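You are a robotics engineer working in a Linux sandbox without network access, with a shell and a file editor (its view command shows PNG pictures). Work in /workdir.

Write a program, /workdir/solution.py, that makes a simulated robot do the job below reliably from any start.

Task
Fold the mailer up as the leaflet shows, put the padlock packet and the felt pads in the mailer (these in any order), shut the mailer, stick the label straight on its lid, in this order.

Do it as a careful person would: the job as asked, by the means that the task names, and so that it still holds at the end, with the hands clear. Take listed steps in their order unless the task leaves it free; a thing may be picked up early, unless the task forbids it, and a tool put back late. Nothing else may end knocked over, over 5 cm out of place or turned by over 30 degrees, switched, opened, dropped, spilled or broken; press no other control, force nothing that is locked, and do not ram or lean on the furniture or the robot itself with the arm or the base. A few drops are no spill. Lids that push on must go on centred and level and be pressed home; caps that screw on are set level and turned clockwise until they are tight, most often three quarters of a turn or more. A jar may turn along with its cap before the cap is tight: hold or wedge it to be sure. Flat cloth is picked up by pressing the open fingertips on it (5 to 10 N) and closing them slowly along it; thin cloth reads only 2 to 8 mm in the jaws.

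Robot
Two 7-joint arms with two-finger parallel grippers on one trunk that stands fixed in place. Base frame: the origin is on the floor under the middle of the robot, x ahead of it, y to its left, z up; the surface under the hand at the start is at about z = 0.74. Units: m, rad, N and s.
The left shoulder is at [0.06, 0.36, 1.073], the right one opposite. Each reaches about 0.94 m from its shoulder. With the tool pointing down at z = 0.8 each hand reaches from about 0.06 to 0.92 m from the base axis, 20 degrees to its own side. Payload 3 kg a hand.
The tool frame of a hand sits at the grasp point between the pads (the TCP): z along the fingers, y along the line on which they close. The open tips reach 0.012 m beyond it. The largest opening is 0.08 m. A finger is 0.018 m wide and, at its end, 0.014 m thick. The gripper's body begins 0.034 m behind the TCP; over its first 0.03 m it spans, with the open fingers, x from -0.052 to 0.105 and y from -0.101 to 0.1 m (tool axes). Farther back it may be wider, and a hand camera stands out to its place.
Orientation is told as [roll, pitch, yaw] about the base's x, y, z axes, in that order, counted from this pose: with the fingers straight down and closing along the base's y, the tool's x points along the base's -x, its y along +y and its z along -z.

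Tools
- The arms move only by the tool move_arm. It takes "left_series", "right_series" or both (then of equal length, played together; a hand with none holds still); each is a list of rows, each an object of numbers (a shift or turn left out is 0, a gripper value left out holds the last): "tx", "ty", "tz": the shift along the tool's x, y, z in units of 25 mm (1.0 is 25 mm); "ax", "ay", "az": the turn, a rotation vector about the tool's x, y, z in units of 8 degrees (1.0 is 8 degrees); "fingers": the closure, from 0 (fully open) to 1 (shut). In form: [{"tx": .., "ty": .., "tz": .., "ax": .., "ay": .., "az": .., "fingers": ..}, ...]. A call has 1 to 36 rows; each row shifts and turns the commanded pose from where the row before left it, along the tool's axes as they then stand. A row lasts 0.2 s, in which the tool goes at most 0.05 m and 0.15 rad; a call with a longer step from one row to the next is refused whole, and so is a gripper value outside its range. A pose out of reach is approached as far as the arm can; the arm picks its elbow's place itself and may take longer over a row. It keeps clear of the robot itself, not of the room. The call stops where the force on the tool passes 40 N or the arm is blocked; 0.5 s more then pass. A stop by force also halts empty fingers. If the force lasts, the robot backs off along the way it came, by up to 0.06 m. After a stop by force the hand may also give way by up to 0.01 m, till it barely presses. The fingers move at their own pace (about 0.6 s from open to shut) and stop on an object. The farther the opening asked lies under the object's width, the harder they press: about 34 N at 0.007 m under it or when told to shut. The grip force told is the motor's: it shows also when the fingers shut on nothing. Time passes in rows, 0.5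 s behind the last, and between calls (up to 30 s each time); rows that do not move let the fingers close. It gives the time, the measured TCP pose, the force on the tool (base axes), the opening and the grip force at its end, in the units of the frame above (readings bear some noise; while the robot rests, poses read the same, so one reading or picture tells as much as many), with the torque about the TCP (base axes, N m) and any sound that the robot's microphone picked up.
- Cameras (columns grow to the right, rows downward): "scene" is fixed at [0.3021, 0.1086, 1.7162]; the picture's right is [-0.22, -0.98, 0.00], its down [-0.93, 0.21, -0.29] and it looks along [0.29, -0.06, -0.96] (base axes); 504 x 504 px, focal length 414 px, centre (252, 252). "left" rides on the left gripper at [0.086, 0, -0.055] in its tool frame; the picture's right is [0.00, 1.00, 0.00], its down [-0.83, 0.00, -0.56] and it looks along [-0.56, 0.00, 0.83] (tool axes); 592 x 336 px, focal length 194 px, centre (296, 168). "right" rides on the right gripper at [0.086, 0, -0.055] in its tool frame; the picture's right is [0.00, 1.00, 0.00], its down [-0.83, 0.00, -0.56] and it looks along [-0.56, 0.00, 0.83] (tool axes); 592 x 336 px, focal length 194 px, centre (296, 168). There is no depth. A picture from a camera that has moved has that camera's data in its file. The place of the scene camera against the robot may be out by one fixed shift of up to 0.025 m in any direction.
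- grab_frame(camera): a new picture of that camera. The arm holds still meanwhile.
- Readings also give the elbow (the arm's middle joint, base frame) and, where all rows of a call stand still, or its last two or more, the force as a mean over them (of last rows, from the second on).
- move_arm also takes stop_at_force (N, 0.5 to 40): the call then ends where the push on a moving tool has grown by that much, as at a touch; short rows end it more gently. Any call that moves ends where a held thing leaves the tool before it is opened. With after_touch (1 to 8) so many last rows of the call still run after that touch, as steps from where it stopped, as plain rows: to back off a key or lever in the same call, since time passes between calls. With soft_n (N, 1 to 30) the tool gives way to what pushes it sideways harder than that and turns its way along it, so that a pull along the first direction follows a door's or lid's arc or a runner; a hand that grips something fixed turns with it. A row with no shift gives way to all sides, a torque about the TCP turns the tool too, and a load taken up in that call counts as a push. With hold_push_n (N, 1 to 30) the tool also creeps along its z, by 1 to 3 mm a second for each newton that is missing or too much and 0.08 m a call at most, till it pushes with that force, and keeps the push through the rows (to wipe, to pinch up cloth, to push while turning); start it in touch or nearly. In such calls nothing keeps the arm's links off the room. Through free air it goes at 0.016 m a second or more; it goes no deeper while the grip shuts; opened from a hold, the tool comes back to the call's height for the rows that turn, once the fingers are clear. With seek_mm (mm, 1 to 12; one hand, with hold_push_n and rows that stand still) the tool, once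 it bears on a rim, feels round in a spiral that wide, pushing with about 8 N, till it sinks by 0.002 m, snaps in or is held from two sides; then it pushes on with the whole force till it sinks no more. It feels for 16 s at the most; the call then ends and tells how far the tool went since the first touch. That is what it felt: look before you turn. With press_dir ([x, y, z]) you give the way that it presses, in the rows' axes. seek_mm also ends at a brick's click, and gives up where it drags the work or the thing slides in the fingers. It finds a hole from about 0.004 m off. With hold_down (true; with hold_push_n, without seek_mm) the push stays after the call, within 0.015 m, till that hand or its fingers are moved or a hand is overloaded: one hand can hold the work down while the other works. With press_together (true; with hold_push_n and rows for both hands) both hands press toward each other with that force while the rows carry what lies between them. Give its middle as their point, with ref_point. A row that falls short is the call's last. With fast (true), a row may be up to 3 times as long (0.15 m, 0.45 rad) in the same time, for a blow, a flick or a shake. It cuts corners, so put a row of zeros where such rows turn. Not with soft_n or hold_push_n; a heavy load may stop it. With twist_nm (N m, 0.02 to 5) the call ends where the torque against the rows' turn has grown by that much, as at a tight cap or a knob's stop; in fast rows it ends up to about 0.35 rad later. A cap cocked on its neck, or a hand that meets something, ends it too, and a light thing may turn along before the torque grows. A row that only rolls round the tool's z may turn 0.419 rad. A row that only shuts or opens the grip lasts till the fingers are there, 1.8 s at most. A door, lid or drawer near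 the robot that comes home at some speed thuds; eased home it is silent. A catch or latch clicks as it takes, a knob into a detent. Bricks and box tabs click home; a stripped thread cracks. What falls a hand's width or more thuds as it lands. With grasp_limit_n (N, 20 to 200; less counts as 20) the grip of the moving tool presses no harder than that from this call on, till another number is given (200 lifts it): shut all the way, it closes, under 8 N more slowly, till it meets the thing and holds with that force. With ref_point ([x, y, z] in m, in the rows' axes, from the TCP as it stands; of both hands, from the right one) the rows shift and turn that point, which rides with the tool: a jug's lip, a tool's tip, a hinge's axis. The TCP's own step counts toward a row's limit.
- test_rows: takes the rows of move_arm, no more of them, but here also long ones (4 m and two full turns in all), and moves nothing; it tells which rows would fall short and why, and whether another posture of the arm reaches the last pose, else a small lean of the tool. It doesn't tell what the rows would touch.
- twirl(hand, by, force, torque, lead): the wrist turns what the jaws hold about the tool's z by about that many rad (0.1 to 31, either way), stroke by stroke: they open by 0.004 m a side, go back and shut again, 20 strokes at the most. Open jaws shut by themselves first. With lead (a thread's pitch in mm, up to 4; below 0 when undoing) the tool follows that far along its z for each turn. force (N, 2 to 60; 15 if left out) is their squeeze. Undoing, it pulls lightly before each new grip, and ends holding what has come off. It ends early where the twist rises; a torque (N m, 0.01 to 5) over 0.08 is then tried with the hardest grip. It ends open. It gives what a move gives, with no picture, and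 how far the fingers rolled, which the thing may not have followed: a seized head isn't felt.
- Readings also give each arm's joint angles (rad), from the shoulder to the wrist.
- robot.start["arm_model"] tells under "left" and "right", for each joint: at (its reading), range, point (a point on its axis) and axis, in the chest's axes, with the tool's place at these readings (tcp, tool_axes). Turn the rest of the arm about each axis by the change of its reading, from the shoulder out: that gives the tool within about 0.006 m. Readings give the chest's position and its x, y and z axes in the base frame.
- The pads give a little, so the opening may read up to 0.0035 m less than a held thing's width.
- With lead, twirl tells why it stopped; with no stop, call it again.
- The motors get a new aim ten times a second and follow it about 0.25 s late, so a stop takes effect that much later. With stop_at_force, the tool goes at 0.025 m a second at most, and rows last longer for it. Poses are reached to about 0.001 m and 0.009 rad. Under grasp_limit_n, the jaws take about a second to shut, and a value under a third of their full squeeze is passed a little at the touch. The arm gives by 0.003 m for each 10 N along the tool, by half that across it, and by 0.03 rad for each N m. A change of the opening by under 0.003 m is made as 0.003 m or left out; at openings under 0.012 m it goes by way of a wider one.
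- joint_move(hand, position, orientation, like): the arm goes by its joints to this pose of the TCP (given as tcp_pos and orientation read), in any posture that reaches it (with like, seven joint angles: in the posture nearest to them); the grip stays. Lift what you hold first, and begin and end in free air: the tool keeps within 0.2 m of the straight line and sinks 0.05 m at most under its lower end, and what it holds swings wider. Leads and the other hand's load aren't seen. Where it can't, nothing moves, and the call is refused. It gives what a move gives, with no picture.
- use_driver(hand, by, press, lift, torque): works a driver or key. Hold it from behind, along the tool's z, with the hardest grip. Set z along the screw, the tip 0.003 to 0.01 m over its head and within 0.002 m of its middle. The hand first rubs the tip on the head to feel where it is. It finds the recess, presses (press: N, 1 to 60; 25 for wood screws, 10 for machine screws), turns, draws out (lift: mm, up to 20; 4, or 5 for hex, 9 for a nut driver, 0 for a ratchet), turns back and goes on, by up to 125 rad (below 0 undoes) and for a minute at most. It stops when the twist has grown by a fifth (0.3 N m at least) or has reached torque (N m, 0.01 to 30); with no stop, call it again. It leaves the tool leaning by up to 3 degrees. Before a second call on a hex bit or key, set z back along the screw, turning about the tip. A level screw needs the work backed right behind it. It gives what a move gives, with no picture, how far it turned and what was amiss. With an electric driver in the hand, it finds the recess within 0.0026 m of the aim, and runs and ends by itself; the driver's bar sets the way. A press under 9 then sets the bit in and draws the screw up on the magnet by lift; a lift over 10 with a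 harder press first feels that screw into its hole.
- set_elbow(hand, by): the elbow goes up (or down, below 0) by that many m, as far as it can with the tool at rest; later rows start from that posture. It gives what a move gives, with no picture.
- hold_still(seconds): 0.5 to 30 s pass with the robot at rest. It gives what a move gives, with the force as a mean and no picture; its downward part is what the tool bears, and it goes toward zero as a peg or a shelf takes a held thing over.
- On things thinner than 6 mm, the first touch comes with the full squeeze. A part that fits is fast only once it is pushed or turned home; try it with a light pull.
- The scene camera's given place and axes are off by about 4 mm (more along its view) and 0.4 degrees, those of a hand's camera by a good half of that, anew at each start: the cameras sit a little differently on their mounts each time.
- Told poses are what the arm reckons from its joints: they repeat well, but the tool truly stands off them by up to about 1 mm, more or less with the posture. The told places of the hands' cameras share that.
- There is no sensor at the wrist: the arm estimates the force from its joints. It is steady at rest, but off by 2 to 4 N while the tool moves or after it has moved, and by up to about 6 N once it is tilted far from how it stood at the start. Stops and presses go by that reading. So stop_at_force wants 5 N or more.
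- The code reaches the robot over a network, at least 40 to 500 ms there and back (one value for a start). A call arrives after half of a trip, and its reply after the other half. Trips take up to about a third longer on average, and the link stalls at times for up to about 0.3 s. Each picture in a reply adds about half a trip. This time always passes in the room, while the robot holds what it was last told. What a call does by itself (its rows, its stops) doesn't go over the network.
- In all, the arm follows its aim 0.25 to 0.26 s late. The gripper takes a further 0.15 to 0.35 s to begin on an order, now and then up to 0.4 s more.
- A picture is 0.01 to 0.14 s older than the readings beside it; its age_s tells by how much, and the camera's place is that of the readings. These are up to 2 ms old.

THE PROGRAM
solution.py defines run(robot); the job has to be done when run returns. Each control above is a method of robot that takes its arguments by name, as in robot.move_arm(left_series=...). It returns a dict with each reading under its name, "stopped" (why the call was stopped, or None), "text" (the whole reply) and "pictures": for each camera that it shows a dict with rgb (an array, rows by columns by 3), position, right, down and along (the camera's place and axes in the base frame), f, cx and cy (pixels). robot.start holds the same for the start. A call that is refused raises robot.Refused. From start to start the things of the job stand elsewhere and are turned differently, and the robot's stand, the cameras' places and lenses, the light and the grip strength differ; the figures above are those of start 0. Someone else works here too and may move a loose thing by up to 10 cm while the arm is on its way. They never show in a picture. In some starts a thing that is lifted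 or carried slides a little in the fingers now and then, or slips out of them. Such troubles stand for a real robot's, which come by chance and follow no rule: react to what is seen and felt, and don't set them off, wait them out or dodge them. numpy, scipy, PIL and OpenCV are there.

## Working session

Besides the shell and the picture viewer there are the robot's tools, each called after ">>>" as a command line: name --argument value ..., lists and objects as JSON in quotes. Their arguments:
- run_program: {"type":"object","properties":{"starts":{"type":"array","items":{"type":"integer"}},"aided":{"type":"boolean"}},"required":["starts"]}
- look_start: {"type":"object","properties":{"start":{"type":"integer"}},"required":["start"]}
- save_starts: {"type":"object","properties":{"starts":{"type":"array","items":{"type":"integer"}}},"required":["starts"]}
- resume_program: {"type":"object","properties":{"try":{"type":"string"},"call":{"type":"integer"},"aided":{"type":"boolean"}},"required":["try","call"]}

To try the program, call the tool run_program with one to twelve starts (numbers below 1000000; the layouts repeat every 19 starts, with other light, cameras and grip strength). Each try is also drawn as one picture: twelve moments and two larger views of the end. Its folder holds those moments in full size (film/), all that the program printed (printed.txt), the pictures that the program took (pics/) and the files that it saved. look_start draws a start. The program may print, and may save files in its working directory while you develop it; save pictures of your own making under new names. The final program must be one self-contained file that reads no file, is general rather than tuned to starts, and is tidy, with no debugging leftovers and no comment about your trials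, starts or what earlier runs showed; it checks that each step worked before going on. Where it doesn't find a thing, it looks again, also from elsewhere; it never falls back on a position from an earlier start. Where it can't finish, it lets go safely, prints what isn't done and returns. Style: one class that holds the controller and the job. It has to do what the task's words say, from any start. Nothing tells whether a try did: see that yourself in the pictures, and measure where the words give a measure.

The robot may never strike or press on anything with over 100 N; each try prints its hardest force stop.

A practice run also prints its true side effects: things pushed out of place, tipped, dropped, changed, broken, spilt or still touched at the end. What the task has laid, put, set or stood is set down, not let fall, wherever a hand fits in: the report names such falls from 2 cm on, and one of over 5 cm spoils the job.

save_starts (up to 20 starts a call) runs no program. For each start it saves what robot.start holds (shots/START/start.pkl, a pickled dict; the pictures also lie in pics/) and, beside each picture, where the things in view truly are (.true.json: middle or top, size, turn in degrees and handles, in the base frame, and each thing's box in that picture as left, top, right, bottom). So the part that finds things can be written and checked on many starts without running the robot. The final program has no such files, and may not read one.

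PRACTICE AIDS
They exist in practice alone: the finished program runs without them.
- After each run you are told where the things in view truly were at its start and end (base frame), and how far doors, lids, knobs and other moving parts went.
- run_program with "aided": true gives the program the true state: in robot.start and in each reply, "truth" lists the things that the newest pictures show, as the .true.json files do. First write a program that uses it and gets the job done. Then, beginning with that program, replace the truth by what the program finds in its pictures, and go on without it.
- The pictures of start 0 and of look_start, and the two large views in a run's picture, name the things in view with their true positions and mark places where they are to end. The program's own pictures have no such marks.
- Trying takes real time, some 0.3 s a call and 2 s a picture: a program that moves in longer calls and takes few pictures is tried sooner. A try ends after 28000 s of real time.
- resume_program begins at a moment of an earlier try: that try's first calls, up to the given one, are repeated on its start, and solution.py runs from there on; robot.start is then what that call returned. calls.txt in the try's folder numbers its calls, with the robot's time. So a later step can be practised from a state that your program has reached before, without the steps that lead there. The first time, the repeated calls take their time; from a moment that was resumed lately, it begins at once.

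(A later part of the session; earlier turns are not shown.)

>>> run_program --starts '[8,9,12]' --aided true

```text
start 8: the program crashed; ended at 40 s after 26 calls; force stops 0; side effects: order is still touched; picture: runs/035_start8/film.png
truly, at the start (base frame, m): mailer middle [0.366, -0.046, 0.741], turned -103.0 degrees; padlock packet middle [0.405, 0.326, 0.765], turned -123.0 degrees; mailer inside top [0.37, -0.047, 0.743], turned -103.0 degrees; felt pads middle [0.485, 0.266, 0.763], turned -132.0 degrees; address label middle [0.494, -0.343, 0.815], turned -94.0 degrees; mailer right lid wing middle [0.516, -0.195, 0.741], turned to 0.0 degrees (shut 90.0, open 0.0); label feeder middle [0.534, -0.346, 0.777], turned -94.0 degrees; mailer right back ear middle [0.425, -0.185, 0.741], turned to 0.0 degrees (shut 90.0, open 0.0); mailer lid middle [0.541, -0.088, 0.741], turned to -0.0 degrees (shut 90.0, open 0.0); order board middle [0.445, 0.296, 0.747], turned -127.0 degrees; mailer back wall middle [0.454, -0.067, 0.741], turned to -0.0 degrees (shut 90.0, open 0.0); mailer right outer wall middle [0.336, -0.173, 0.741], turned to -0.0 degrees (shut 90.0, open 0.0); mailer tuck flap middle [0.624, -0.107, 0.741], turned to -0.0 degrees (shut 90.0, open 0.0); mailer right wall top middle [0.328, -0.206, 0.741], turned to 0.0 degrees (shut 90.0, open 0.0); mailer right inner wall middle [0.32, -0.24, 0.741], turned to 0.0 degrees (shut 90.0, open 0.0); mailer left inner wall middle [0.412, 0.148, 0.741], turned to 0.0 degrees (shut 90.0, open 0.0)
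truly, at the end (base frame, m): mailer middle [0.308, -0.04, 0.741], turned -90.0 degrees; padlock packet middle [0.405, 0.326, 0.765], turned -123.0 degrees; mailer inside top [0.312, -0.04, 0.743], turned -90.0 degrees; felt pads middle [0.485, 0.266, 0.763], turned -132.0 degrees; mailer back wall middle [0.399, -0.04, 0.741], turned to 0.0 degrees (shut 90.0, open 0.0); mailer right outer wall middle [0.309, -0.17, 0.742], turned to 0.0 degrees (shut 90.0, open 0.0); mailer right back ear middle [0.398, -0.161, 0.741], turned to 0.0 degrees (shut 90.0, open 0.0); mailer front wall middle [0.218, -0.04, 0.741], turned to 0.0 degrees (shut 90.0, open 0.0); mailer right wall top middle [0.309, -0.205, 0.742], turned to -0.1 degrees (shut 90.0, open 0.0); mailer right front ear middle [0.219, -0.161, 0.742], turned to 0.0 degrees (shut 90.0, open 0.0); mailer lid middle [0.488, -0.04, 0.742], turned to -0.0 degrees (shut 90.0, open 0.0); mailer left outer wall middle [0.308, 0.09, 0.742], turned to 0.0 degrees (shut 90.0, open 0.0); mailer left back ear middle [0.397, 0.081, 0.742], turned to 0.1 degrees (shut 90.0, open 0.0); mailer right inner wall middle [0.309, -0.239, 0.742], turned to 0.1 degrees (shut 90.0, open 0.0); mailer right lid wing middle [0.489, -0.15, 0.742], turned to 0.0 degrees (shut 90.0, open 0.0); mailer left front ear middle [0.219, 0.081, 0.742], turned to 0.0 degrees (shut 90.0, open 0.0)
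truly, parts that move: mailer right lid wing turns from 90 (shut) to 0 (open) degrees: 0 at the start, 0 to 0 on the way, 0 at the end; mailer right back ear turns from 90 (shut) to 0 (open) degrees: 0 at the start, 0 to 0 on the way, 0 at the end; mailer lid turns from 90 (shut) to 0 (open) degrees: -0 at the start, -0 to -0 on the way, -0 at the end; mailer back wall turns from 90 (shut) to 0 (open) degrees: -0 at the start, -0 to -0 on the way, 0 at the end; mailer right outer wall turns from 90 (shut) to 0 (open) degrees: -0 at the start, -0 to -0 on the way, 0 at the end; mailer tuck flap turns from 90 (shut) to 0 (open) degrees: -0 at the start, -0 to -0 on the way, -0 at the end; mailer right wall top turns from 90 (shut) to 0 (open) degrees: 0 at the start, -0.1 to 0 on the way, -0.1 at the end; mailer right inner wall turns from 90 (shut) to 0 (open) degrees: 0 at the start, 0 to 0.1 on the way, 0.1 at the end
Traceback (most recent call last):
  File "solution.py", line 7, in run
    c.fold_walls()
    ~~~~~~~~~~~~^^
  File "/workdir/job.py", line 403, in fold_walls
    self.bend_front_crease()
    ~~~~~~~~~~~~~~~~~~~~~~^^
  File "/workdir/dev.py", line 79, in wrap
    r=_f(s,*a,**k); s.mark(_n+(' -> %s'%r if r is not None else '')+' '+s.status()); return r
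  File "/workdir/job.py", line 462, in bend_front_crease
    self.work(LEFT, [(shifted(start, v=-18, w=70), SHUT), shifted(start, v=-18), start]
    ~~~~~~~~~^^^^^^^^^^^^^^^^^^^^^^^^^^^^^^^^^^^^^^^^^^^^^^^^^^^^^^^^^^^^^^^^^^^^^^^^^^
  File "/workdir/job.py", line 299, in work
    return self.move({side: self.on_box(side, path)}, **options)
           ~~~~~~~~~^^^^^^^^^^^^^^^^^^^^^^^^^^^^^^^^^^^^^^^^^^^^
  File "/workdir/job.py", line 291, in move
    raise Trouble('the arm is held up')
job.Trouble: the arm is held up

start 9: the program crashed; ended at 103 s after 47 calls; force stops 0; side effects: order is still touched; order flap is still touched; picture: runs/035_start9/film.png
truly, at the start (base frame, m): mailer middle [0.476, -0.071, 0.741], turned -58.0 degrees; padlock packet middle [0.472, 0.295, 0.765], turned -158.0 degrees; mailer inside top [0.479, -0.068, 0.743], turned -58.0 degrees; felt pads middle [0.502, 0.199, 0.763], turned -167.0 degrees; address label middle [0.54, -0.449, 0.815], turned -75.0 degrees; mailer right inner wall middle [0.582, -0.239, 0.741], turned to 0.0 degrees (shut 90.0, open 0.0); mailer right wall top middle [0.564, -0.21, 0.741], turned to 0.0 degrees (shut 90.0, open 0.0); mailer right outer wall middle [0.545, -0.18, 0.741], turned to -0.0 degrees (shut 90.0, open 0.0); mailer right front ear middle [0.465, -0.221, 0.741], turned to -0.0 degrees (shut 90.0, open 0.0); mailer left lid wing middle [0.569, 0.119, 0.741], turned to 0.0 degrees (shut 90.0, open 0.0); label feeder middle [0.579, -0.438, 0.777], turned -75.0 degrees; mailer tuck flap middle [0.7, 0.071, 0.741], turned to -0.0 degrees (shut 90.0, open 0.0); mailer right back ear middle [0.616, -0.125, 0.741], turned to 0.0 degrees (shut 90.0, open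 0.0); order board middle [0.487, 0.247, 0.747], turned -162.0 degrees; mailer lid middle [0.628, 0.025, 0.741], turned to -0.0 degrees (shut 90.0, open 0.0); mailer front wall middle [0.4, -0.119, 0.741], turned to 0.0 degrees (shut 90.0, open 0.0)
truly, at the end (base frame, m): mailer middle [0.41, -0.119, 0.742], turned -91.0 degrees; padlock packet middle [0.472, 0.295, 0.765], turned -158.0 degrees; mailer inside top [0.414, -0.119, 0.743], turned -91.0 degrees; felt pads middle [0.502, 0.199, 0.763], turned -167.0 degrees; address label middle [0.54, -0.449, 0.815], turned -75.0 degrees; mailer front wall middle [0.326, -0.117, 0.76], turned to 36.6 degrees (shut 90.0, open 0.0); mailer tuck flap middle [0.417, -0.119, 0.94], turned to 2.2 degrees (shut 90.0, open 0.0); mailer back wall middle [0.464, -0.121, 0.773], turned to 98.3 degrees (shut 90.0, open 0.0); mailer left lid wing middle [0.445, -0.01, 0.859], turned to 0.0 degrees (shut 90.0, open 0.0); mailer right front ear middle [0.324, -0.238, 0.759], turned to 0.0 degrees (shut 90.0, open 0.0); mailer lid middle [0.443, -0.12, 0.859], turned to 8.8 degrees (shut 90.0, open 0.0); mailer right outer wall middle [0.407, -0.249, 0.742], turned to 0.8 degrees (shut 90.0, open 0.0); mailer left front ear middle [0.33, 0.004, 0.759], turned to 0.0 degrees (shut 90.0, open 0.0); mailer left outer wall middle [0.413, 0.011, 0.742], turned to 0.8 degrees (shut 90.0, open 0.0); mailer right back ear middle [0.462, -0.242, 0.771], turned to -0.0 degrees (shut 90.0, open 0.0); mailer right lid wing middle [0.44, -0.23, 0.859], turned to 0.1 degrees (shut 90.0, open 0.0)
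truly, parts that move: mailer right inner wall turns from 90 (shut) to 0 (open) degrees: 0 at the start, 0 to 0.2 on the way, 0.1 at the end; mailer right wall top turns from 90 (shut) to 0 (open) degrees: 0 at the start, -0.1 to 0 on the way, -0.1 at the end; mailer right outer wall turns from 90 (shut) to 0 (open) degrees: -0 at the start, -0 to 0.8 on the way, 0.8 at the end; mailer right front ear turns from 90 (shut) to 0 (open) degrees: -0 at the start, -0 to -0 on the way, 0 at the end; mailer left lid wing turns from 90 (shut) to 0 (open) degrees: 0 at the start, 0 to 0 on the way, 0 at the end; mailer tuck flap turns from 90 (shut) to 0 (open) degrees: -0 at the start, -0 to 2.2 on the way, 2.2 at the end; mailer right back ear turns from 90 (shut) to 0 (open) degrees: 0 at the start, 0 to 0.1 on the way, -0 at the end; mailer lid turns from 90 (shut) to 0 (open) degrees: -0 at the start, -0 to 9 on the way, 8.8 at the end
Traceback (most recent call last):
  File "solution.py", line 7, in run
    c.fold_walls()
    ~~~~~~~~~~~~^^
  File "/workdir/job.py", line 415, in fold_walls
    self.fold_back_wall()
    ~~~~~~~~~~~~~~~~~~~^^
  File "/workdir/dev.py", line 79, in wrap
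    r=_f(s,*a,**k); s.mark(_n+(' -> %s'%r if r is not None else '')+' '+s.status()); return r
  File "/workdir/job.py", line 495, in fold_back_wall
    self.work(LEFT, [hook(a) for a in range(20, 111, 10)], wait=2.)
    ~~~~~~~~~^^^^^^^^^^^^^^^^^^^^^^^^^^^^^^^^^^^^^^^^^^^^^^^^^^^^^^
  File "/workdir/job.py", line 299, in work
    return self.move({side: self.on_box(side, path)}, **options)
           ~~~~~~~~~^^^^^^^^^^^^^^^^^^^^^^^^^^^^^^^^^^^^^^^^^^^^
  File "/workdir/job.py", line 291, in move
    raise Trouble('the arm is held up')
job.Trouble: the arm is held up

start 12: the program crashed; ended at 48 s after 28 calls; force stops 2, the hardest at 40 N; side effects: order is still touched; picture: runs/035_start12/film.png
truly, at the start (base frame, m): mailer middle [0.459, -0.032, 0.741], turned -75.0 degrees; padlock packet middle [0.526, 0.414, 0.765], turned -158.0 degrees; mailer inside top [0.463, -0.031, 0.743], turned -75.0 degrees; felt pads middle [0.557, 0.319, 0.763], turned -167.0 degrees; address label middle [0.538, -0.323, 0.815], turned -119.0 degrees; order board middle [0.541, 0.366, 0.747], turned -162.0 degrees; mailer left inner wall middle [0.406, 0.16, 0.741], turned to 0.0 degrees (shut 90.0, open 0.0); label feeder middle [0.573, -0.342, 0.777], turned -119.0 degrees; mailer left wall top middle [0.415, 0.127, 0.741], turned to 0.0 degrees (shut 90.0, open 0.0); mailer right inner wall middle [0.512, -0.224, 0.741], turned to 0.0 degrees (shut 90.0, open 0.0); mailer right wall top middle [0.503, -0.191, 0.741], turned to 0.0 degrees (shut 90.0, open 0.0); mailer left back ear middle [0.513, 0.108, 0.741], turned to 0.0 degrees (shut 90.0, open 0.0); mailer left outer wall middle [0.424, 0.093, 0.741], turned to -0.0 degrees (shut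 90.0, open 0.0); mailer right back ear middle [0.577, -0.125, 0.741], turned to 0.0 degrees (shut 90.0, open 0.0); mailer right outer wall middle [0.493, -0.157, 0.741], turned to -0.0 degrees (shut 90.0, open 0.0); mailer right lid wing middle [0.662, -0.091, 0.741], turned to 0.0 degrees (shut 90.0, open 0.0)
truly, at the end (base frame, m): mailer middle [0.411, -0.038, 0.741], turned -90.0 degrees; padlock packet middle [0.526, 0.414, 0.765], turned -158.0 degrees; mailer inside top [0.415, -0.038, 0.743], turned -90.0 degrees; felt pads middle [0.557, 0.319, 0.763], turned -167.0 degrees; address label middle [0.538, -0.323, 0.815], turned -119.0 degrees; mailer back wall middle [0.502, -0.039, 0.741], turned to 0.0 degrees (shut 90.0, open 0.0); mailer right outer wall middle [0.411, -0.168, 0.742], turned to 0.0 degrees (shut 90.0, open 0.0); mailer right back ear middle [0.5, -0.16, 0.742], turned to 0.0 degrees (shut 90.0, open 0.0); mailer front wall middle [0.321, -0.038, 0.741], turned to 0.0 degrees (shut 90.0, open 0.0); mailer right wall top middle [0.411, -0.203, 0.742], turned to -0.1 degrees (shut 90.0, open 0.0); mailer right front ear middle [0.322, -0.159, 0.742], turned to 0.0 degrees (shut 90.0, open 0.0); mailer left outer wall middle [0.412, 0.092, 0.742], turned to 0.0 degrees (shut 90.0, open 0.0); mailer lid middle [0.591, -0.039, 0.742], turned to -0.0 degrees (shut 90.0, open 0.0); mailer left back ear middle [0.501, 0.083, 0.742], turned to 0.0 degrees (shut 90.0, open 0.0); mailer right inner wall middle [0.41, -0.237, 0.742], turned to 0.1 degrees (shut 90.0, open 0.0); mailer right lid wing middle [0.591, -0.149, 0.742], turned to 0.0 degrees (shut 90.0, open 0.0)
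truly, parts that move: mailer left inner wall turns from 90 (shut) to 0 (open) degrees: 0 at the start, 0 to 0.1 on the way, 0.1 at the end; mailer left wall top turns from 90 (shut) to 0 (open) degrees: 0 at the start, -0.1 to 0 on the way, -0.1 at the end; mailer right inner wall turns from 90 (shut) to 0 (open) degrees: 0 at the start, 0 to 0.1 on the way, 0.1 at the end; mailer right wall top turns from 90 (shut) to 0 (open) degrees: 0 at the start, -0.1 to 0 on the way, -0.1 at the end; mailer left back ear turns from 90 (shut) to 0 (open) degrees: 0 at the start, 0 to 0 on the way, 0 at the end; mailer left outer wall turns from 90 (shut) to 0 (open) degrees: -0 at the start, -0 to -0 on the way, 0 at the end; mailer right back ear turns from 90 (shut) to 0 (open) degrees: 0 at the start, 0 to 0 on the way, 0 at the end; mailer right outer wall turns from 90 (shut) to 0 (open) degrees: -0 at the start, -0 to -0 on the way, 0 at the end
Traceback (most recent call last):
  File "solution.py", line 7, in run
    c.fold_walls()
    ~~~~~~~~~~~~^^
  File "/workdir/job.py", line 403, in fold_walls
    self.bend_front_crease()
    ~~~~~~~~~~~~~~~~~~~~~~^^
  File "/workdir/dev.py", line 79, in wrap
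    r=_f(s,*a,**k); s.mark(_n+(' -> %s'%r if r is not None else '')+' '+s.status()); return r
  File "/workdir/job.py", line 462, in bend_front_crease
    self.work(LEFT, [(shifted(start, v=-18, w=70), SHUT), shifted(start, v=-18), start]
    ~~~~~~~~~^^^^^^^^^^^^^^^^^^^^^^^^^^^^^^^^^^^^^^^^^^^^^^^^^^^^^^^^^^^^^^^^^^^^^^^^^^
  File "/workdir/job.py", line 299, in work
    return self.move({side: self.on_box(side, path)}, **options)
           ~~~~~~~~~^^^^^^^^^^^^^^^^^^^^^^^^^^^^^^^^^^^^^^^^^^^^
  File "/workdir/job.py", line 291, in move
    raise Trouble('the arm is held up')
job.Trouble: the arm is held up
```

```bash
cd /workdir; ./logs 035 230 | grep -v "^        " | head -120
```

```text
#### /workdir/runs/035_start12
== survey  box[-0 -1 1|-0] t0: call 4, t=4
edge 312.0
   look@385 moved 3 box [ 31. 457.  16.] err [-0.9 -1.7  0.6] {}  box[1 1 1|-1] t0
 17.5 slide_to_edg:389 L[-172 76 34] R[172 76 35] STOP row 7 (right hand): the force on the tool passed its limit at 40 N (t
 19.8 slide_to_edg:390 L[-173 76 20] R[171 76 21] STOP row 3 (right hand): the force on the tool passed its limit at 40 N (t
   look@385 moved 3 box [ 37. 410.  -0.] err [-0.8 -1.4 -0.3] {}  box[1 1 1|0] t0
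== slide_to_edge  box[1 1 1|0] t0: call 18, t=30
   look@401 moved 5 box [ 39. 405.  -1.] err [ 0.7 -5.8 -0.6] {}  box[-1 6 1|1] t0
 43.7 fold_walls:402 L[-170 -38 208] | left hand out of reach, : row 5 (row 5: the arm would meet the other arm; short by 0.018 m and 0.122 rad)
 44.7 bend_front_c:462 L[-170 -38 208] | left hand out of reach, : row 1 (row 1: the arm would meet the other arm; short by 0.027 m and 0.122 rad)
 45.7 bend_front_c:462 L[-170 -38 208] | left hand out of reach, : row 1 (row 1: the arm would meet the other arm; short by 0.033 m and 0.122 rad)
 46.7 bend_front_c:462 L[-170 -38 208] | left hand out of reach, : row 1 (row 1: the arm would meet the other arm; short by 0.032 m and 0.122 rad)
 47.7 bend_front_c:462 L[-170 -38 208] | left hand out of reach, : row 1 (row 1: the arm would meet the other arm; short by 0.032 m and 0.122 rad)
#### /workdir/runs/035_start8
== survey  box[0 -0 1|0] t0: call 4, t=3
edge 210.0
   look@385 moved 1 box [ 47. 366. -13.] err [ 0.8  0.4 -0.3] {}  box[-1 -1 1|0] t0
   look@385 moved 2 box [ 42. 309.   0.] err [1.5 0.6 0.1] {}  box[-2 -1 1|-0] t0
== slide_to_edge  box[-2 -1 1|-0] t0: call 16, t=25
   look@401 moved 2 box [ 40. 309.   0.] err [-0.4  0.9  0.1] {}  box[0 -1 1|-0] t0
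 36.4 fold_walls:402 L[-147 -56 198] | left hand out of reach, : row 6 (row 6: the arm would meet the other arm; short by 0.006 m and 0.052 rad)
 37.3 bend_front_c:462 L[-147 -56 198] | left hand out of reach, : row 1 (row 1: the arm would meet the other arm; short by 0.031 m and 0.122 rad)
 38.1 bend_front_c:462 L[-147 -56 198] | left hand out of reach, : row 1 (row 1: the arm would meet the other arm; short by 0.034 m and 0.105 rad)
 39.0 bend_front_c:462 L[-147 -56 198] | left hand out of reach, : row 1 (row 1: the arm would meet the other arm; short by 0.034 m and 0.105 rad)
 39.8 bend_front_c:462 L[-147 -56 198] | left hand out of reach, : row 1 (row 1: the arm would meet the other arm; short by 0.033 m and 0.105 rad)
#### /workdir/runs/035_start9
== survey  box[0 -1 1|-0] t0: call 4, t=3
edge 308.0
   look@385 moved 5 box [ 76. 477.  32.] err [5.  1.2 0.4] {}  box[-5 2 1|-0] t0
   look@385 moved 6 box [126. 405.   0.] err [ 5.8 -1.   0.2] {}  box[-6 1 2|-0] t0
== slide_to_edge  box[-6 1 2|-0] t0: call 16, t=30
   look@401 moved 2 box [126. 404.  -0.] err [ 5.6 -2.9 -0.5] {}  box[-6 3 1|0] t0
== bend_front_crease FW=37 box[-6 6 1|-1] t0: call 24, t=52
== bend_back_crease FW=37 BW=27 box[-7 13 29|-1] t27: call 30, t=66
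== tip_onto_base FW=37 BW=26 box[-7 5 3|-1] t2: call 34, t=78
   look@412 moved 9 box [117. 405.  -1.] err [-2.  -3.6 -0. ] {'BW': 26} FW=37 BW=26 box[2 4 1|0] t0
   look@414 moved 7 box [124. 407.  -1.] err [ 4.6 -2.2 -0.1] {} FW=37 BW=26 box[-5 2 1|0] t0
 99.9 fold_back_wa:495 L[-86 26 210] {f-/TF 1} ARMS 46 body/l7 | left hand out of reach, : row 13 (row 13: the arm would meet the other arm; short by 0.007 m and 0.0 rad)
101.0 fold_back_wa:495 L[-86 26 211] {f-/TF 1} ARMS 46 body/l7 | left hand out of reach, : row 1 (row 1: the arm would meet the other arm; short by 0.024 m and 0.0 rad)
102.0 fold_back_wa:495 L[-86 26 211] {f-/TF 1} ARMS 46 body/l7 | left hand out of reach, : row 1 (row 1: the arm would meet the other arm; short by 0.025 m and 0.0 rad)
103.1 fold_back_wa:495 L[-86 26 211] {f-/TF 1} ARMS 46 body/l7 | left hand out of reach, : row 1 (row 1: the arm would meet the other arm; short by 0.025 m and 0.0 rad)
```

```bash
cd /workdir; ls; wc -l job.py dev.py t3.py t7.py solution.py fake.py kin.py; cat solution.py; sed -n 1,420p job.py
```

```text
__pycache__
dev.py
fake.py
fl.py
job.py
job_old1.py
kin.py
lay.py
lays.py
lib.py
logs
ortho.py
pics
posture.py
runs
sheet.py
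shots
show
solution.py
start0
t1.py
t2.py
t3.py
t4.py
t5.py
t6.py
t7.py
v
  632 job.py
  160 dev.py
   35 t3.py
   19 t7.py
   10 solution.py
   70 fake.py
   50 kin.py
  976 total
import sys; sys.path.insert(0,'/workdir')
from dev import *
def run(robot):
    c=Dev(robot); c.quiet=True
    c.survey(); c.log('edge',c.edge)
    c.slide_to_edge()
    c.fold_walls()
    if c.true_folds()['back wall']<60: return
    c.fold_sides()
    c.snap()
"""Fold a roll-end mailer, pack it, shut it and label it.

Lengths are in mm and angles in degrees, in the bench frame: u to the robot's right, v away from it,
w up from the table. A place is (u, v, yaw). A hand's pose is (u, v, w, azimuth, pitch, roll): the
azimuth is where its camera sits, a positive pitch leans the hand toward the camera.
Moves are written for the right hand; side -1 mirrors them for the left.
"""
import re

import cv2
import numpy as np
from scipy.optimize import minimize
from scipy.spatial.transform import Rotation

LEFT, RIGHT = -1, 1
HAND = {LEFT: 'left', RIGHT: 'right'}
TO_BENCH = np.array([[0., -1, 0], [1, 0, 0], [0, 0, 1]])
TABLE = np.array([0, 0, 0.74])
TIP = 12.4
OPEN, SHUT = 80., 0.
ELBOW_UP = (0., 0., 0.3, 2.4, 0.1, 0.9, 0.2)
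ELBOW_IN = (-0.5, -0.8, 1.1, 2.7, 0.85, 1., -0.1)
ELBOW_OUT = (-1.3, 0.9, 1.85, 2.6, -1., 1.2, 1.3)


def cos(a):
    return np.cos(np.radians(a))


def sin(a):
    return np.sin(np.radians(a))


def turn(axis, angle):
    return cv2.Rodrigues(np.radians(angle) * np.asarray(axis, float))[0]


def axes(pose):
    """The tool's axes, as columns."""
    return Rotation.from_euler('ZYX', pose[3:6], degrees=True).as_matrix() * [1, -1, -1]


def pose_at(point, azimuth, pitch=0., roll=0., spot=(0, 0, 0)):
    """The pose that brings a spot of the tool to a point."""
    pose = np.array([*point, azimuth, pitch, roll], float)
    pose[:3] -= axes(pose) @ spot
    return pose


def shifted(pose, u=0., v=0., w=0.):
    return pose + np.array([u, v, w, 0, 0, 0])


def placed(pose, place, side=RIGHT):
    """A pose given in a place's frame (mirrored for the left side), in the bench frame."""
    u, v, w, azimuth, pitch, roll = pose
    if side == LEFT:
        u, azimuth, roll = -u, -180 - azimuth, -roll
    c, s = cos(place[2]), sin(place[2])
    return np.array([place[0] + c * u - s * v, place[1] + s * u + c * v, w, azimuth + place[2], pitch, roll])


def blank_panels():
    """name: (parent, point on the crease, crease axis, outline) of the flat blank."""
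    def both(half):
        return half + [(-u, v) for u, v in half[::-1]]

    panels = {
        'base': (None, (0, 0), (1, 0), both([(98.3, -59), (98.3, 59)])),
        'front wall': ('base', (0, -59), (-1, 0), both([(95, -121.7), (95, -59)])),
        'back wall': ('base', (0, 59), (1, 0), both([(95, 59), (95, 121.9)])),
        'lid': ('back wall', (0, 121.9), (1, 0), both([(87.2, 121.9), (87.2, 236.6)])),
        'tuck flap': ('lid', (0, 236.6), (1, 0),
                      both([(82.5, 236.6), (82.5, 271.5), (79.5, 282.5), (71.5, 290.5), (60.5, 293.5)])),
    }
    ear = [(95, 62.5), (145, 63), (149, 66.5), (149, 104), (124, 118.5), (95, 120)]
    wing = [(87.2, 124), (103, 129), (117, 139), (131, 156), (141, 175), (141, 212), (87.2, 230)]
    for side, name in HAND.items():
        for part, parent, outline in (
                ('front ear', 'front wall', [(u, -v) for u, v in ear]),
                ('back ear', 'back wall', ear),
                ('lid wing', 'lid', wing),
                ('outer wall', 'base', [(98.3, -60.5), (161.2, -60.5), (161.2, 60.5), (98.3, 60.5)]),
                ('wall top', name + ' outer wall', [(161.2, -56.5), (168.1, -56.5), (168.1, 56.5), (161.2, 56.5)]),
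                ('inner wall', name + ' wall top', [(168.1, -56.5), (229, -53), (229, 53), (168.1, 56.5)])):
            panels[f'{name} {part}'] = (parent, (side * outline[0][0], 0), (0, -side),
                                        [(side * u, v) for u, v in outline])
    return panels


PANELS = blank_panels()
SLABS = {name: np.array([(*corner, w) for corner in panel[3] for w in (0, 3)]) for name, panel in PANELS.items()}
HOLD = pose_at((64, -59, 53), 0, 20)


def panel_frames(place, folds):
    """name: (rotation, shift) that carry the flat blank's points to the bench frame."""
    frames = {}
    for name, (parent, point, axis, _) in PANELS.items():
        if parent is None:
            frames[name] = turn((0, 0, 1), place[2]), np.array([place[0], place[1], 0.])
        else:
            outer, shift = frames[parent]
            fold, point = turn((*axis, 0), folds.get(name, 0.)), np.array([*point, 1.5])
            frames[name] = outer @ fold, shift + outer @ (point - fold @ point)
    return frames


def relative_pose(pose, place):
    c, s = cos(place[2]), sin(place[2])
    u, v = pose[:2] - place[:2]
    return np.array([c * u + s * v, c * v - s * u, pose[2], pose[3] - place[2], *pose[4:]])


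# ---- pictures

def bench(point):
    return TO_BENCH @ (np.asarray(point) - TABLE) * 1000


def project(picture, points):
    """Column and row of bench points."""
    local = (points - bench(picture['position'])) @ TO_BENCH @ np.c_[picture['right'], picture['down'], picture['along']]
    return picture['f'] * local[..., :2] / np.maximum(local[..., 2:], 10) + (picture['cx'] - 0.5, picture['cy'] - 0.5)


def on_level(picture, height):
    """The (u, v) that each pixel sees at a height."""
    rows, columns = np.indices(picture['rgb'].shape[:2]) + 0.5
    rays = np.dstack([(columns - picture['cx']) / picture['f'], (rows - picture['cy']) / picture['f'], np.ones(rows.shape)])
    rays = rays @ np.array([picture['right'], picture['down'], picture['along']]) @ TO_BENCH.T
    eye = bench(picture['position'])
    return eye[:2] + rays[..., :2] * (height - eye[2]) / np.minimum(rays[..., 2:], -1e-3)


def tints(picture):
    """Per pixel: red over blue and green over both, as logarithms counted from the grey table, and brightness."""
    red, green, blue = np.log(np.moveaxis(picture['rgb'], 2, 0).astype(np.float32) + 4)
    warm = cv2.GaussianBlur(red - blue, (0, 0), 0.7)
    counts, levels = np.histogram(warm, np.arange(-0.3, 0.43, 0.02))
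    grey = abs(warm - levels[np.convolve(counts, (1, 2, 3, 2, 1), 'same').argmax()]) < 0.06
    layers = warm, cv2.GaussianBlur(green - (red + blue) / 2, (0, 0), 0.7), green
    return [layer - np.median(layer[grey]) for layer in layers]


def top_view(layer, picture, height, us, vs):
    """A layer of a picture on a level grid, rows along v; nan where the picture does not reach."""
    grid = project(picture, np.dstack(np.broadcast_arrays(us, vs[:, None], height))).astype(np.float32)
    return cv2.remap(layer.astype(np.float32), grid, None, cv2.INTER_LINEAR, borderValue=np.nan)


def dark_thing(picture, side, height, edge):
    """Points that outline the order board (left) or the label feeder (right)."""
    warm, _, light = tints(picture)
    solid = ((light < -0.55) & (warm < 0.2)) | (warm < -0.4) | (warm > 1.2)
    us, vs = side * np.arange(100, 560, 3.), np.arange(edge + 30, 850, 3.)
    found = np.uint8((top_view(solid, picture, 0, us, vs) > 0.5) & (top_view(solid, picture, height, us, vs) > 0.5))
    found = cv2.morphologyEx(found, cv2.MORPH_OPEN, np.ones((3, 3)))
    blobs = cv2.findContours(cv2.morphologyEx(found, cv2.MORPH_CLOSE, np.ones((7, 7))), cv2.RETR_EXTERNAL, cv2.CHAIN_APPROX_NONE)[0]
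    points = np.concatenate([blob[:, 0] for blob in blobs if cv2.contourArea(blob) > 200] + [np.zeros((0, 2), int)])
    return np.c_[us[points[:, 0]], vs[points[:, 1]]]


def table_edge(pictures):
    """The v where the grey top begins."""
    levels = np.arange(150, 451, 2.)
    votes = np.zeros(len(levels))
    for picture in pictures:
        warm, _, light = tints(picture)
        top = top_view((abs(warm) < 0.17) & (light > -0.8), picture, 0, np.arange(-450, 451, 4.), levels)
        for k in range(1, 5):
            votes[k:-k] += np.nansum(top[2 * k:] - top[:-2 * k], axis=1)
    return levels[votes.argmax()]


def card_evidence(picture, edge):
    """Per pixel: 1 for brown card, -1 for grey table, 0 for anything else and beyond the table."""
    warm, green, light = tints(picture)
    evidence = np.clip((warm - 0.23) / 0.15, -1, 1)
    evidence[(warm > 0.85) | (warm < -0.15) | (abs(green) > 0.13) | ((light < -0.7) & (evidence < 0))] = 0
    evidence[on_level(picture, 0)[..., 1] < edge + 6] = 0
    return evidence


def silhouette(picture, place, folds):
    mask = np.zeros(picture['rgb'].shape[:2], np.uint8)
    for name, (rotation, shift) in panel_frames(place, folds).items():
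        corners = project(picture, SLABS[name] @ rotation.T + shift)
        cv2.fillConvexPoly(mask, cv2.convexHull(np.int32(corners * 16)), 1, shift=4)
    return mask


def fit_mailer(pictures, edge, place, folds, free=(), reach=0.):
    """The place and the free folds that explain the card seen best, and the share of the outline that is card."""
    evidence = [card_evidence(picture, edge) for picture in pictures]

    def masks(guess):
        return [silhouette(picture, guess[:3], {**folds, **dict(zip(free, guess[3:]))}) for picture in pictures]

    def misfit(guess):
        return -sum(cv2.sumElems(cv2.copyTo(seen, mask))[0] for seen, mask in zip(evidence, masks(guess)))

    best = np.r_[place, [folds[name] for name in free]].astype(float)
    if reach:
        steps = np.arange(-reach, reach + 1, 50.)
        best = min((best + np.r_[u, v, yaw, np.zeros(len(free))] for u in steps for v in steps for yaw in (-24, 0, 24)), key=misfit)
    for size in (16., 6., 2.):
        simplex = best + np.r_[[np.zeros(len(best))], size * np.diag([1, 1, 0.4] + [0.7] * len(free))]
        best = minimize(misfit, best, method='Nelder-Mead', options={'initial_simplex': simplex, 'xatol': 0.05 * size, 'fatol': 1e9}).x
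    inside = np.concatenate([seen[mask > 0] for seen, mask in zip(evidence, masks(best))])
    return best[:3], dict(zip(free, best[3:])), (inside > 0).sum() / max((inside != 0).sum(), 2000)


class Trouble(Exception):
    """A step did not work."""


class Packer:
    def __init__(self, robot):
        self.robot = robot
        self.reply = robot.start
        self.aim = {side: np.array([0, 0, 0, -90., 0, 0]) for side in HAND}
        for side in HAND:
            self.aim[side] = self.measured(side)
        self.told = dict(self.aim)
        self.box = None
        self.folds = {}
        self.edge = None
        self.around = {}

    # ---- motion

    def measured(self, side):
        name = HAND[side]
        tool = TO_BENCH @ Rotation.from_euler('xyz', self.reply[name + '_orientation']).as_matrix() * [-1, 1, -1]
        angles = Rotation.from_matrix(tool * [1, -1, -1]).as_euler('ZYX', degrees=True)
        angles[0] += 360 * np.round((self.aim[side][3] - angles[0]) / 360)
        return np.r_[TO_BENCH @ (self.reply[name + '_tcp_pos'] - TABLE) * 1000, angles]

    def force(self, side):
        return TO_BENCH @ self.reply[HAND[side] + '_ft_force']

    def gap(self, side):
        return self.reply[HAND[side] + '_finger_gap'] * 1000

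    def play(self, goals, step, options):
        """Send the rows to a list of goals {side: (pose, opening)}; tells how many goals were reached."""
        stations, now = [], dict(self.told)
        for index, goal in enumerate(goals):
            changes = {side: pose - now[side] for side, (pose, _) in goal.items()}
            count = int(np.ceil(max(max(np.linalg.norm(change[:3]) / step, np.linalg.norm(change[3:]) / 7.5, 1)
                                    for change in changes.values())))
            stations += [(index, {side: (now[side] + changes[side] * k / count, goal[side][1]) for side in goal})
                         for k in range(1, count + 1)]
            now = {side: pose for side, (pose, _) in goal.items()}
        for first in range(0, len(stations), 36):
            series = {HAND[side] + '_series': [] for side in now}
            for _, station in stations[first:first + 36]:
                for side, (pose, opening) in station.items():
                    tool = axes(self.told[side])
                    shift = tool.T @ (pose - self.told[side])[:3] / 25
                    spin = Rotation.from_matrix(tool.T @ axes(pose)).as_rotvec(degrees=True) / 8
                    row = dict(zip(('tx', 'ty', 'tz', 'ax', 'ay', 'az'), map(float, (*shift, *spin))))
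                    if opening is not None:
                        row['fingers'] = float(1 - opening / OPEN)
                    series[HAND[side] + '_series'].append(row)
                    self.told[side] = pose
            self.reply = self.robot.move_arm(**series, **options)
            short = re.search(r'out of reach.*?row (\d+)', self.reply['text'])
            if short or self.reply['stopped']:
                for side in HAND if 'limit' in str(self.reply['stopped']) else now:
                    self.told[side] = self.measured(side)
                row = short or re.search(r'row (\d+)', self.reply['stopped'])
                index = stations[min(first + (int(row[1]) if row else 36), len(stations)) - 1][0]
                return index + bool(short)
        return len(goals)

    def move(self, paths, step=35., wait=0., **options):
        """Lead the hands through paths {side: [pose or (pose, opening), ...]}, going on after a jolt."""
        goals = [{} for _ in range(max(map(len, paths.values())) + round(wait / 0.2))]
        for side, path in paths.items():
            opening = None
            for index, goal in enumerate(goals):
                item = path[min(index, len(path) - 1)]
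                goal[side] = self.aim[side], opening = item if isinstance(item, tuple) else (item, opening)
        for _ in range(4):
            strayed = {side: (self.aim[side], None) for side in HAND if not np.allclose(self.told[side], self.aim[side])}
            goals = goals[self.play([{**strayed, **goal} for goal in goals], step, options):]
            if not goals:
                return
        raise Trouble('the arm is held up')

    def on_box(self, side, path):
        """A path written for the right hand in the mailer's frame, as that side's path in the bench frame."""
        return [(placed(item[0], self.box, side), item[1]) if isinstance(item, tuple) else placed(item, self.box, side)
                for item in path]

    def work(self, side, path, **options):
        return self.move({side: self.on_box(side, path)}, **options)

    def both(self, path, **options):
        self.move({side: self.on_box(side, path) for side in HAND}, **options)

    def rest(self, seconds):
        self.reply = self.robot.hold_still(seconds=seconds)

    def press(self, side, point, azimuth, pitch, force=11., card=3., hover=40.):
        """Press both open fingertips on flat card at a point of the mailer."""
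        touch = pose_at((*point, card - 1.2), azimuth, pitch, spot=(9 * np.sign(pitch), 0, TIP))
        self.work(side, [(shifted(touch, w=hover), OPEN), shifted(touch, w=5)])
        self.work(side, [shifted(touch, w=-0.3 * force)], step=3.)

    def lift(self, side, height):
        pose = self.aim[side].copy()
        self.move({side: [shifted(pose, w=4), shifted(pose, w=9), shifted(pose, w=height - pose[2])]})

    def swing(self, side, pose, posture=ELBOW_UP, place=None):
        """Go by the joints to a pose in free air, with the arm near a posture."""
        like = [*posture[:6], posture[6] - np.radians(pose[3] + 90)]
        pose = placed(np.array(pose, float), self.box if place is None else place, side)
        tool = TO_BENCH.T @ axes(pose) * [-1, 1, -1]
        self.reply = self.robot.joint_move(hand=HAND[side], position=list(TO_BENCH.T @ pose[:3] / 1000 + TABLE),
                                           orientation=list(Rotation.from_matrix(tool).as_euler('xyz')), like=like)
        self.aim[side] = self.told[side] = pose

    def release(self, side, opening=50.):
        """Open the fingers and draw back along them."""
        pose = self.aim[side]
        self.move({side: [(pose, opening)] * 4 + [shifted(pose, *(-60 * axes(pose)[:, 2]))]})

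    def drag(self, side, goal, gain=1.):
        """Slide the mailer, which the hand holds, to a place."""
        grip = relative_pose(self.aim[side], self.box)
        self.move({side: [placed(grip, self.box + (goal - self.box) * gain * k / 8) for k in range(1, 9)]}, step=6.)
        self.box = goal

    # ---- looking

    def picture(self, side):
        return self.robot.grab_frame(camera=HAND[side])['pictures'][HAND[side]]

    def survey(self):
        for side in HAND:
            self.swing(side, (200, 470, 440, -90, -15, 0), place=(0, 0, 0))
        pictures = {side: self.picture(side) for side in HAND}
        self.edge = table_edge(pictures.values())
        self.around = {side: dark_thing(pictures[side], side, height, self.edge) for side, height in ((LEFT, 14), (RIGHT, 72))}
        self.box, _, share = fit_mailer(pictures.values(), self.edge, (0, self.edge + 150, 0), {}, reach=100)

    def look(self, *sides, free=()):
        """Find the mailer again; tells how far it is from where it was expected."""
        pictures = [self.picture(side) for side in sides]
        place, folds, share = fit_mailer(pictures, self.edge, self.box, self.folds, free)
        moved = np.linalg.norm((place - self.box) * (1, 1, 2))
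        self.box = place
        self.folds.update(folds)
        return moved

    def free_place(self, wish, rows, needs):
        """The place near a wish, at one of the given v, where the areas needed are clear of board and feeder.

        needs: {side: [(u as far as, v from, v to), ...]} in the mailer's frame.
        """
        def cost(place):
            clear = 25.
            for side, areas in needs.items():
                u, v = (self.around[side] - place).T
                for extent, front, back in areas:
                    clear = np.min(np.max([side * u - extent, front - v, v - back], axis=0), initial=clear)
            return np.linalg.norm(np.subtract(place, wish)) - 8 * clear
        return np.array([*min(((u, v) for u in range(-160, 161, 10) for v in rows), key=cost), 0.])

    # ---- walls

    def slide_to_edge(self):
        """Push the blank by the corners behind its side walls until it lies square and its front wall overhangs."""
        flat = [(232, -60, 60), (150, -122, 122), (142, 122, 235)]
        goal = self.free_place((40, self.edge), [self.edge + 97], {LEFT: flat, RIGHT: flat + [(190, 60, 130)]})
        corner = pose_at((162, 64.3, 0.6), 60, -18, spot=(-9, 0, TIP))
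        above = pose_at((210, 80, 230), 45, -15)
        for side in HAND:
            self.swing(side, above)
        for _ in range(5):
            self.both([(above, SHUT)])
            if self.look(LEFT, RIGHT) > 25:
                continue
            if np.all(abs(self.box - goal) < (15, 6, 2)):
                return
            self.both([shifted(corner, 8, 8, 110), shifted(corner, 8, 8, 8)])
            self.both([shifted(corner, 8, 8), corner], step=4.)
            self.move({side: [placed(corner, self.box + (goal - self.box) * k / 6, side) for k in range(1, 7)] for side in HAND},
                      step=8.)
            self.box = goal
            self.both([shifted(corner, 4, 4, 6), shifted(corner, 4, 4, 110)])
        raise Trouble('the blank does not come to the edge of the table')

    def fold_walls(self):
        self.swing(LEFT, (220, 0, 230, 10, 0, 0), ELBOW_OUT)
        self.work(RIGHT, [pose_at((70, 50, 150), 90, 10)])
        self.press(RIGHT, (30, 25), 90, 28)
        self.look(LEFT)
        self.work(LEFT, [pose_at((130, -70, 190), 60, -5)])
        self.bend_front_crease()
        self.lift(RIGHT, 30)
        self.press(RIGHT, (45, 95), 90, 28, hover=6.)
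        self.bend_back_crease()
        self.tip_onto_base()
        self.folds = {'front wall': 40., 'back wall': 27., 'lid': 0.}
        self.lift(LEFT, 120)
        self.swing(LEFT, (260, 60, 260, 0, -10, 0))
        self.swing(RIGHT, (110, -20, 200, -90, 0, 0), ELBOW_IN)
        self.look(LEFT, RIGHT, free=('back wall',))
        self.press(RIGHT, (10, -40), -90, 15)
        self.look(LEFT)
        self.fold_back_wall()
        self.folds.update({'back wall': 92., 'lid': -30., 'left back ear': -30., 'right back ear': -30.})
        self.work(LEFT, [pose_at((290, 190, 200), 45, 10)])
        self.swing(LEFT, (250, 20, 250, 10, 0, 0), ELBOW_OUT)
        self.lift(RIGHT, 30)
        self.work(RIGHT, [pose_at((20, -60, 120), -90, 10), pose_at((150, -30, 200), -90)])
```

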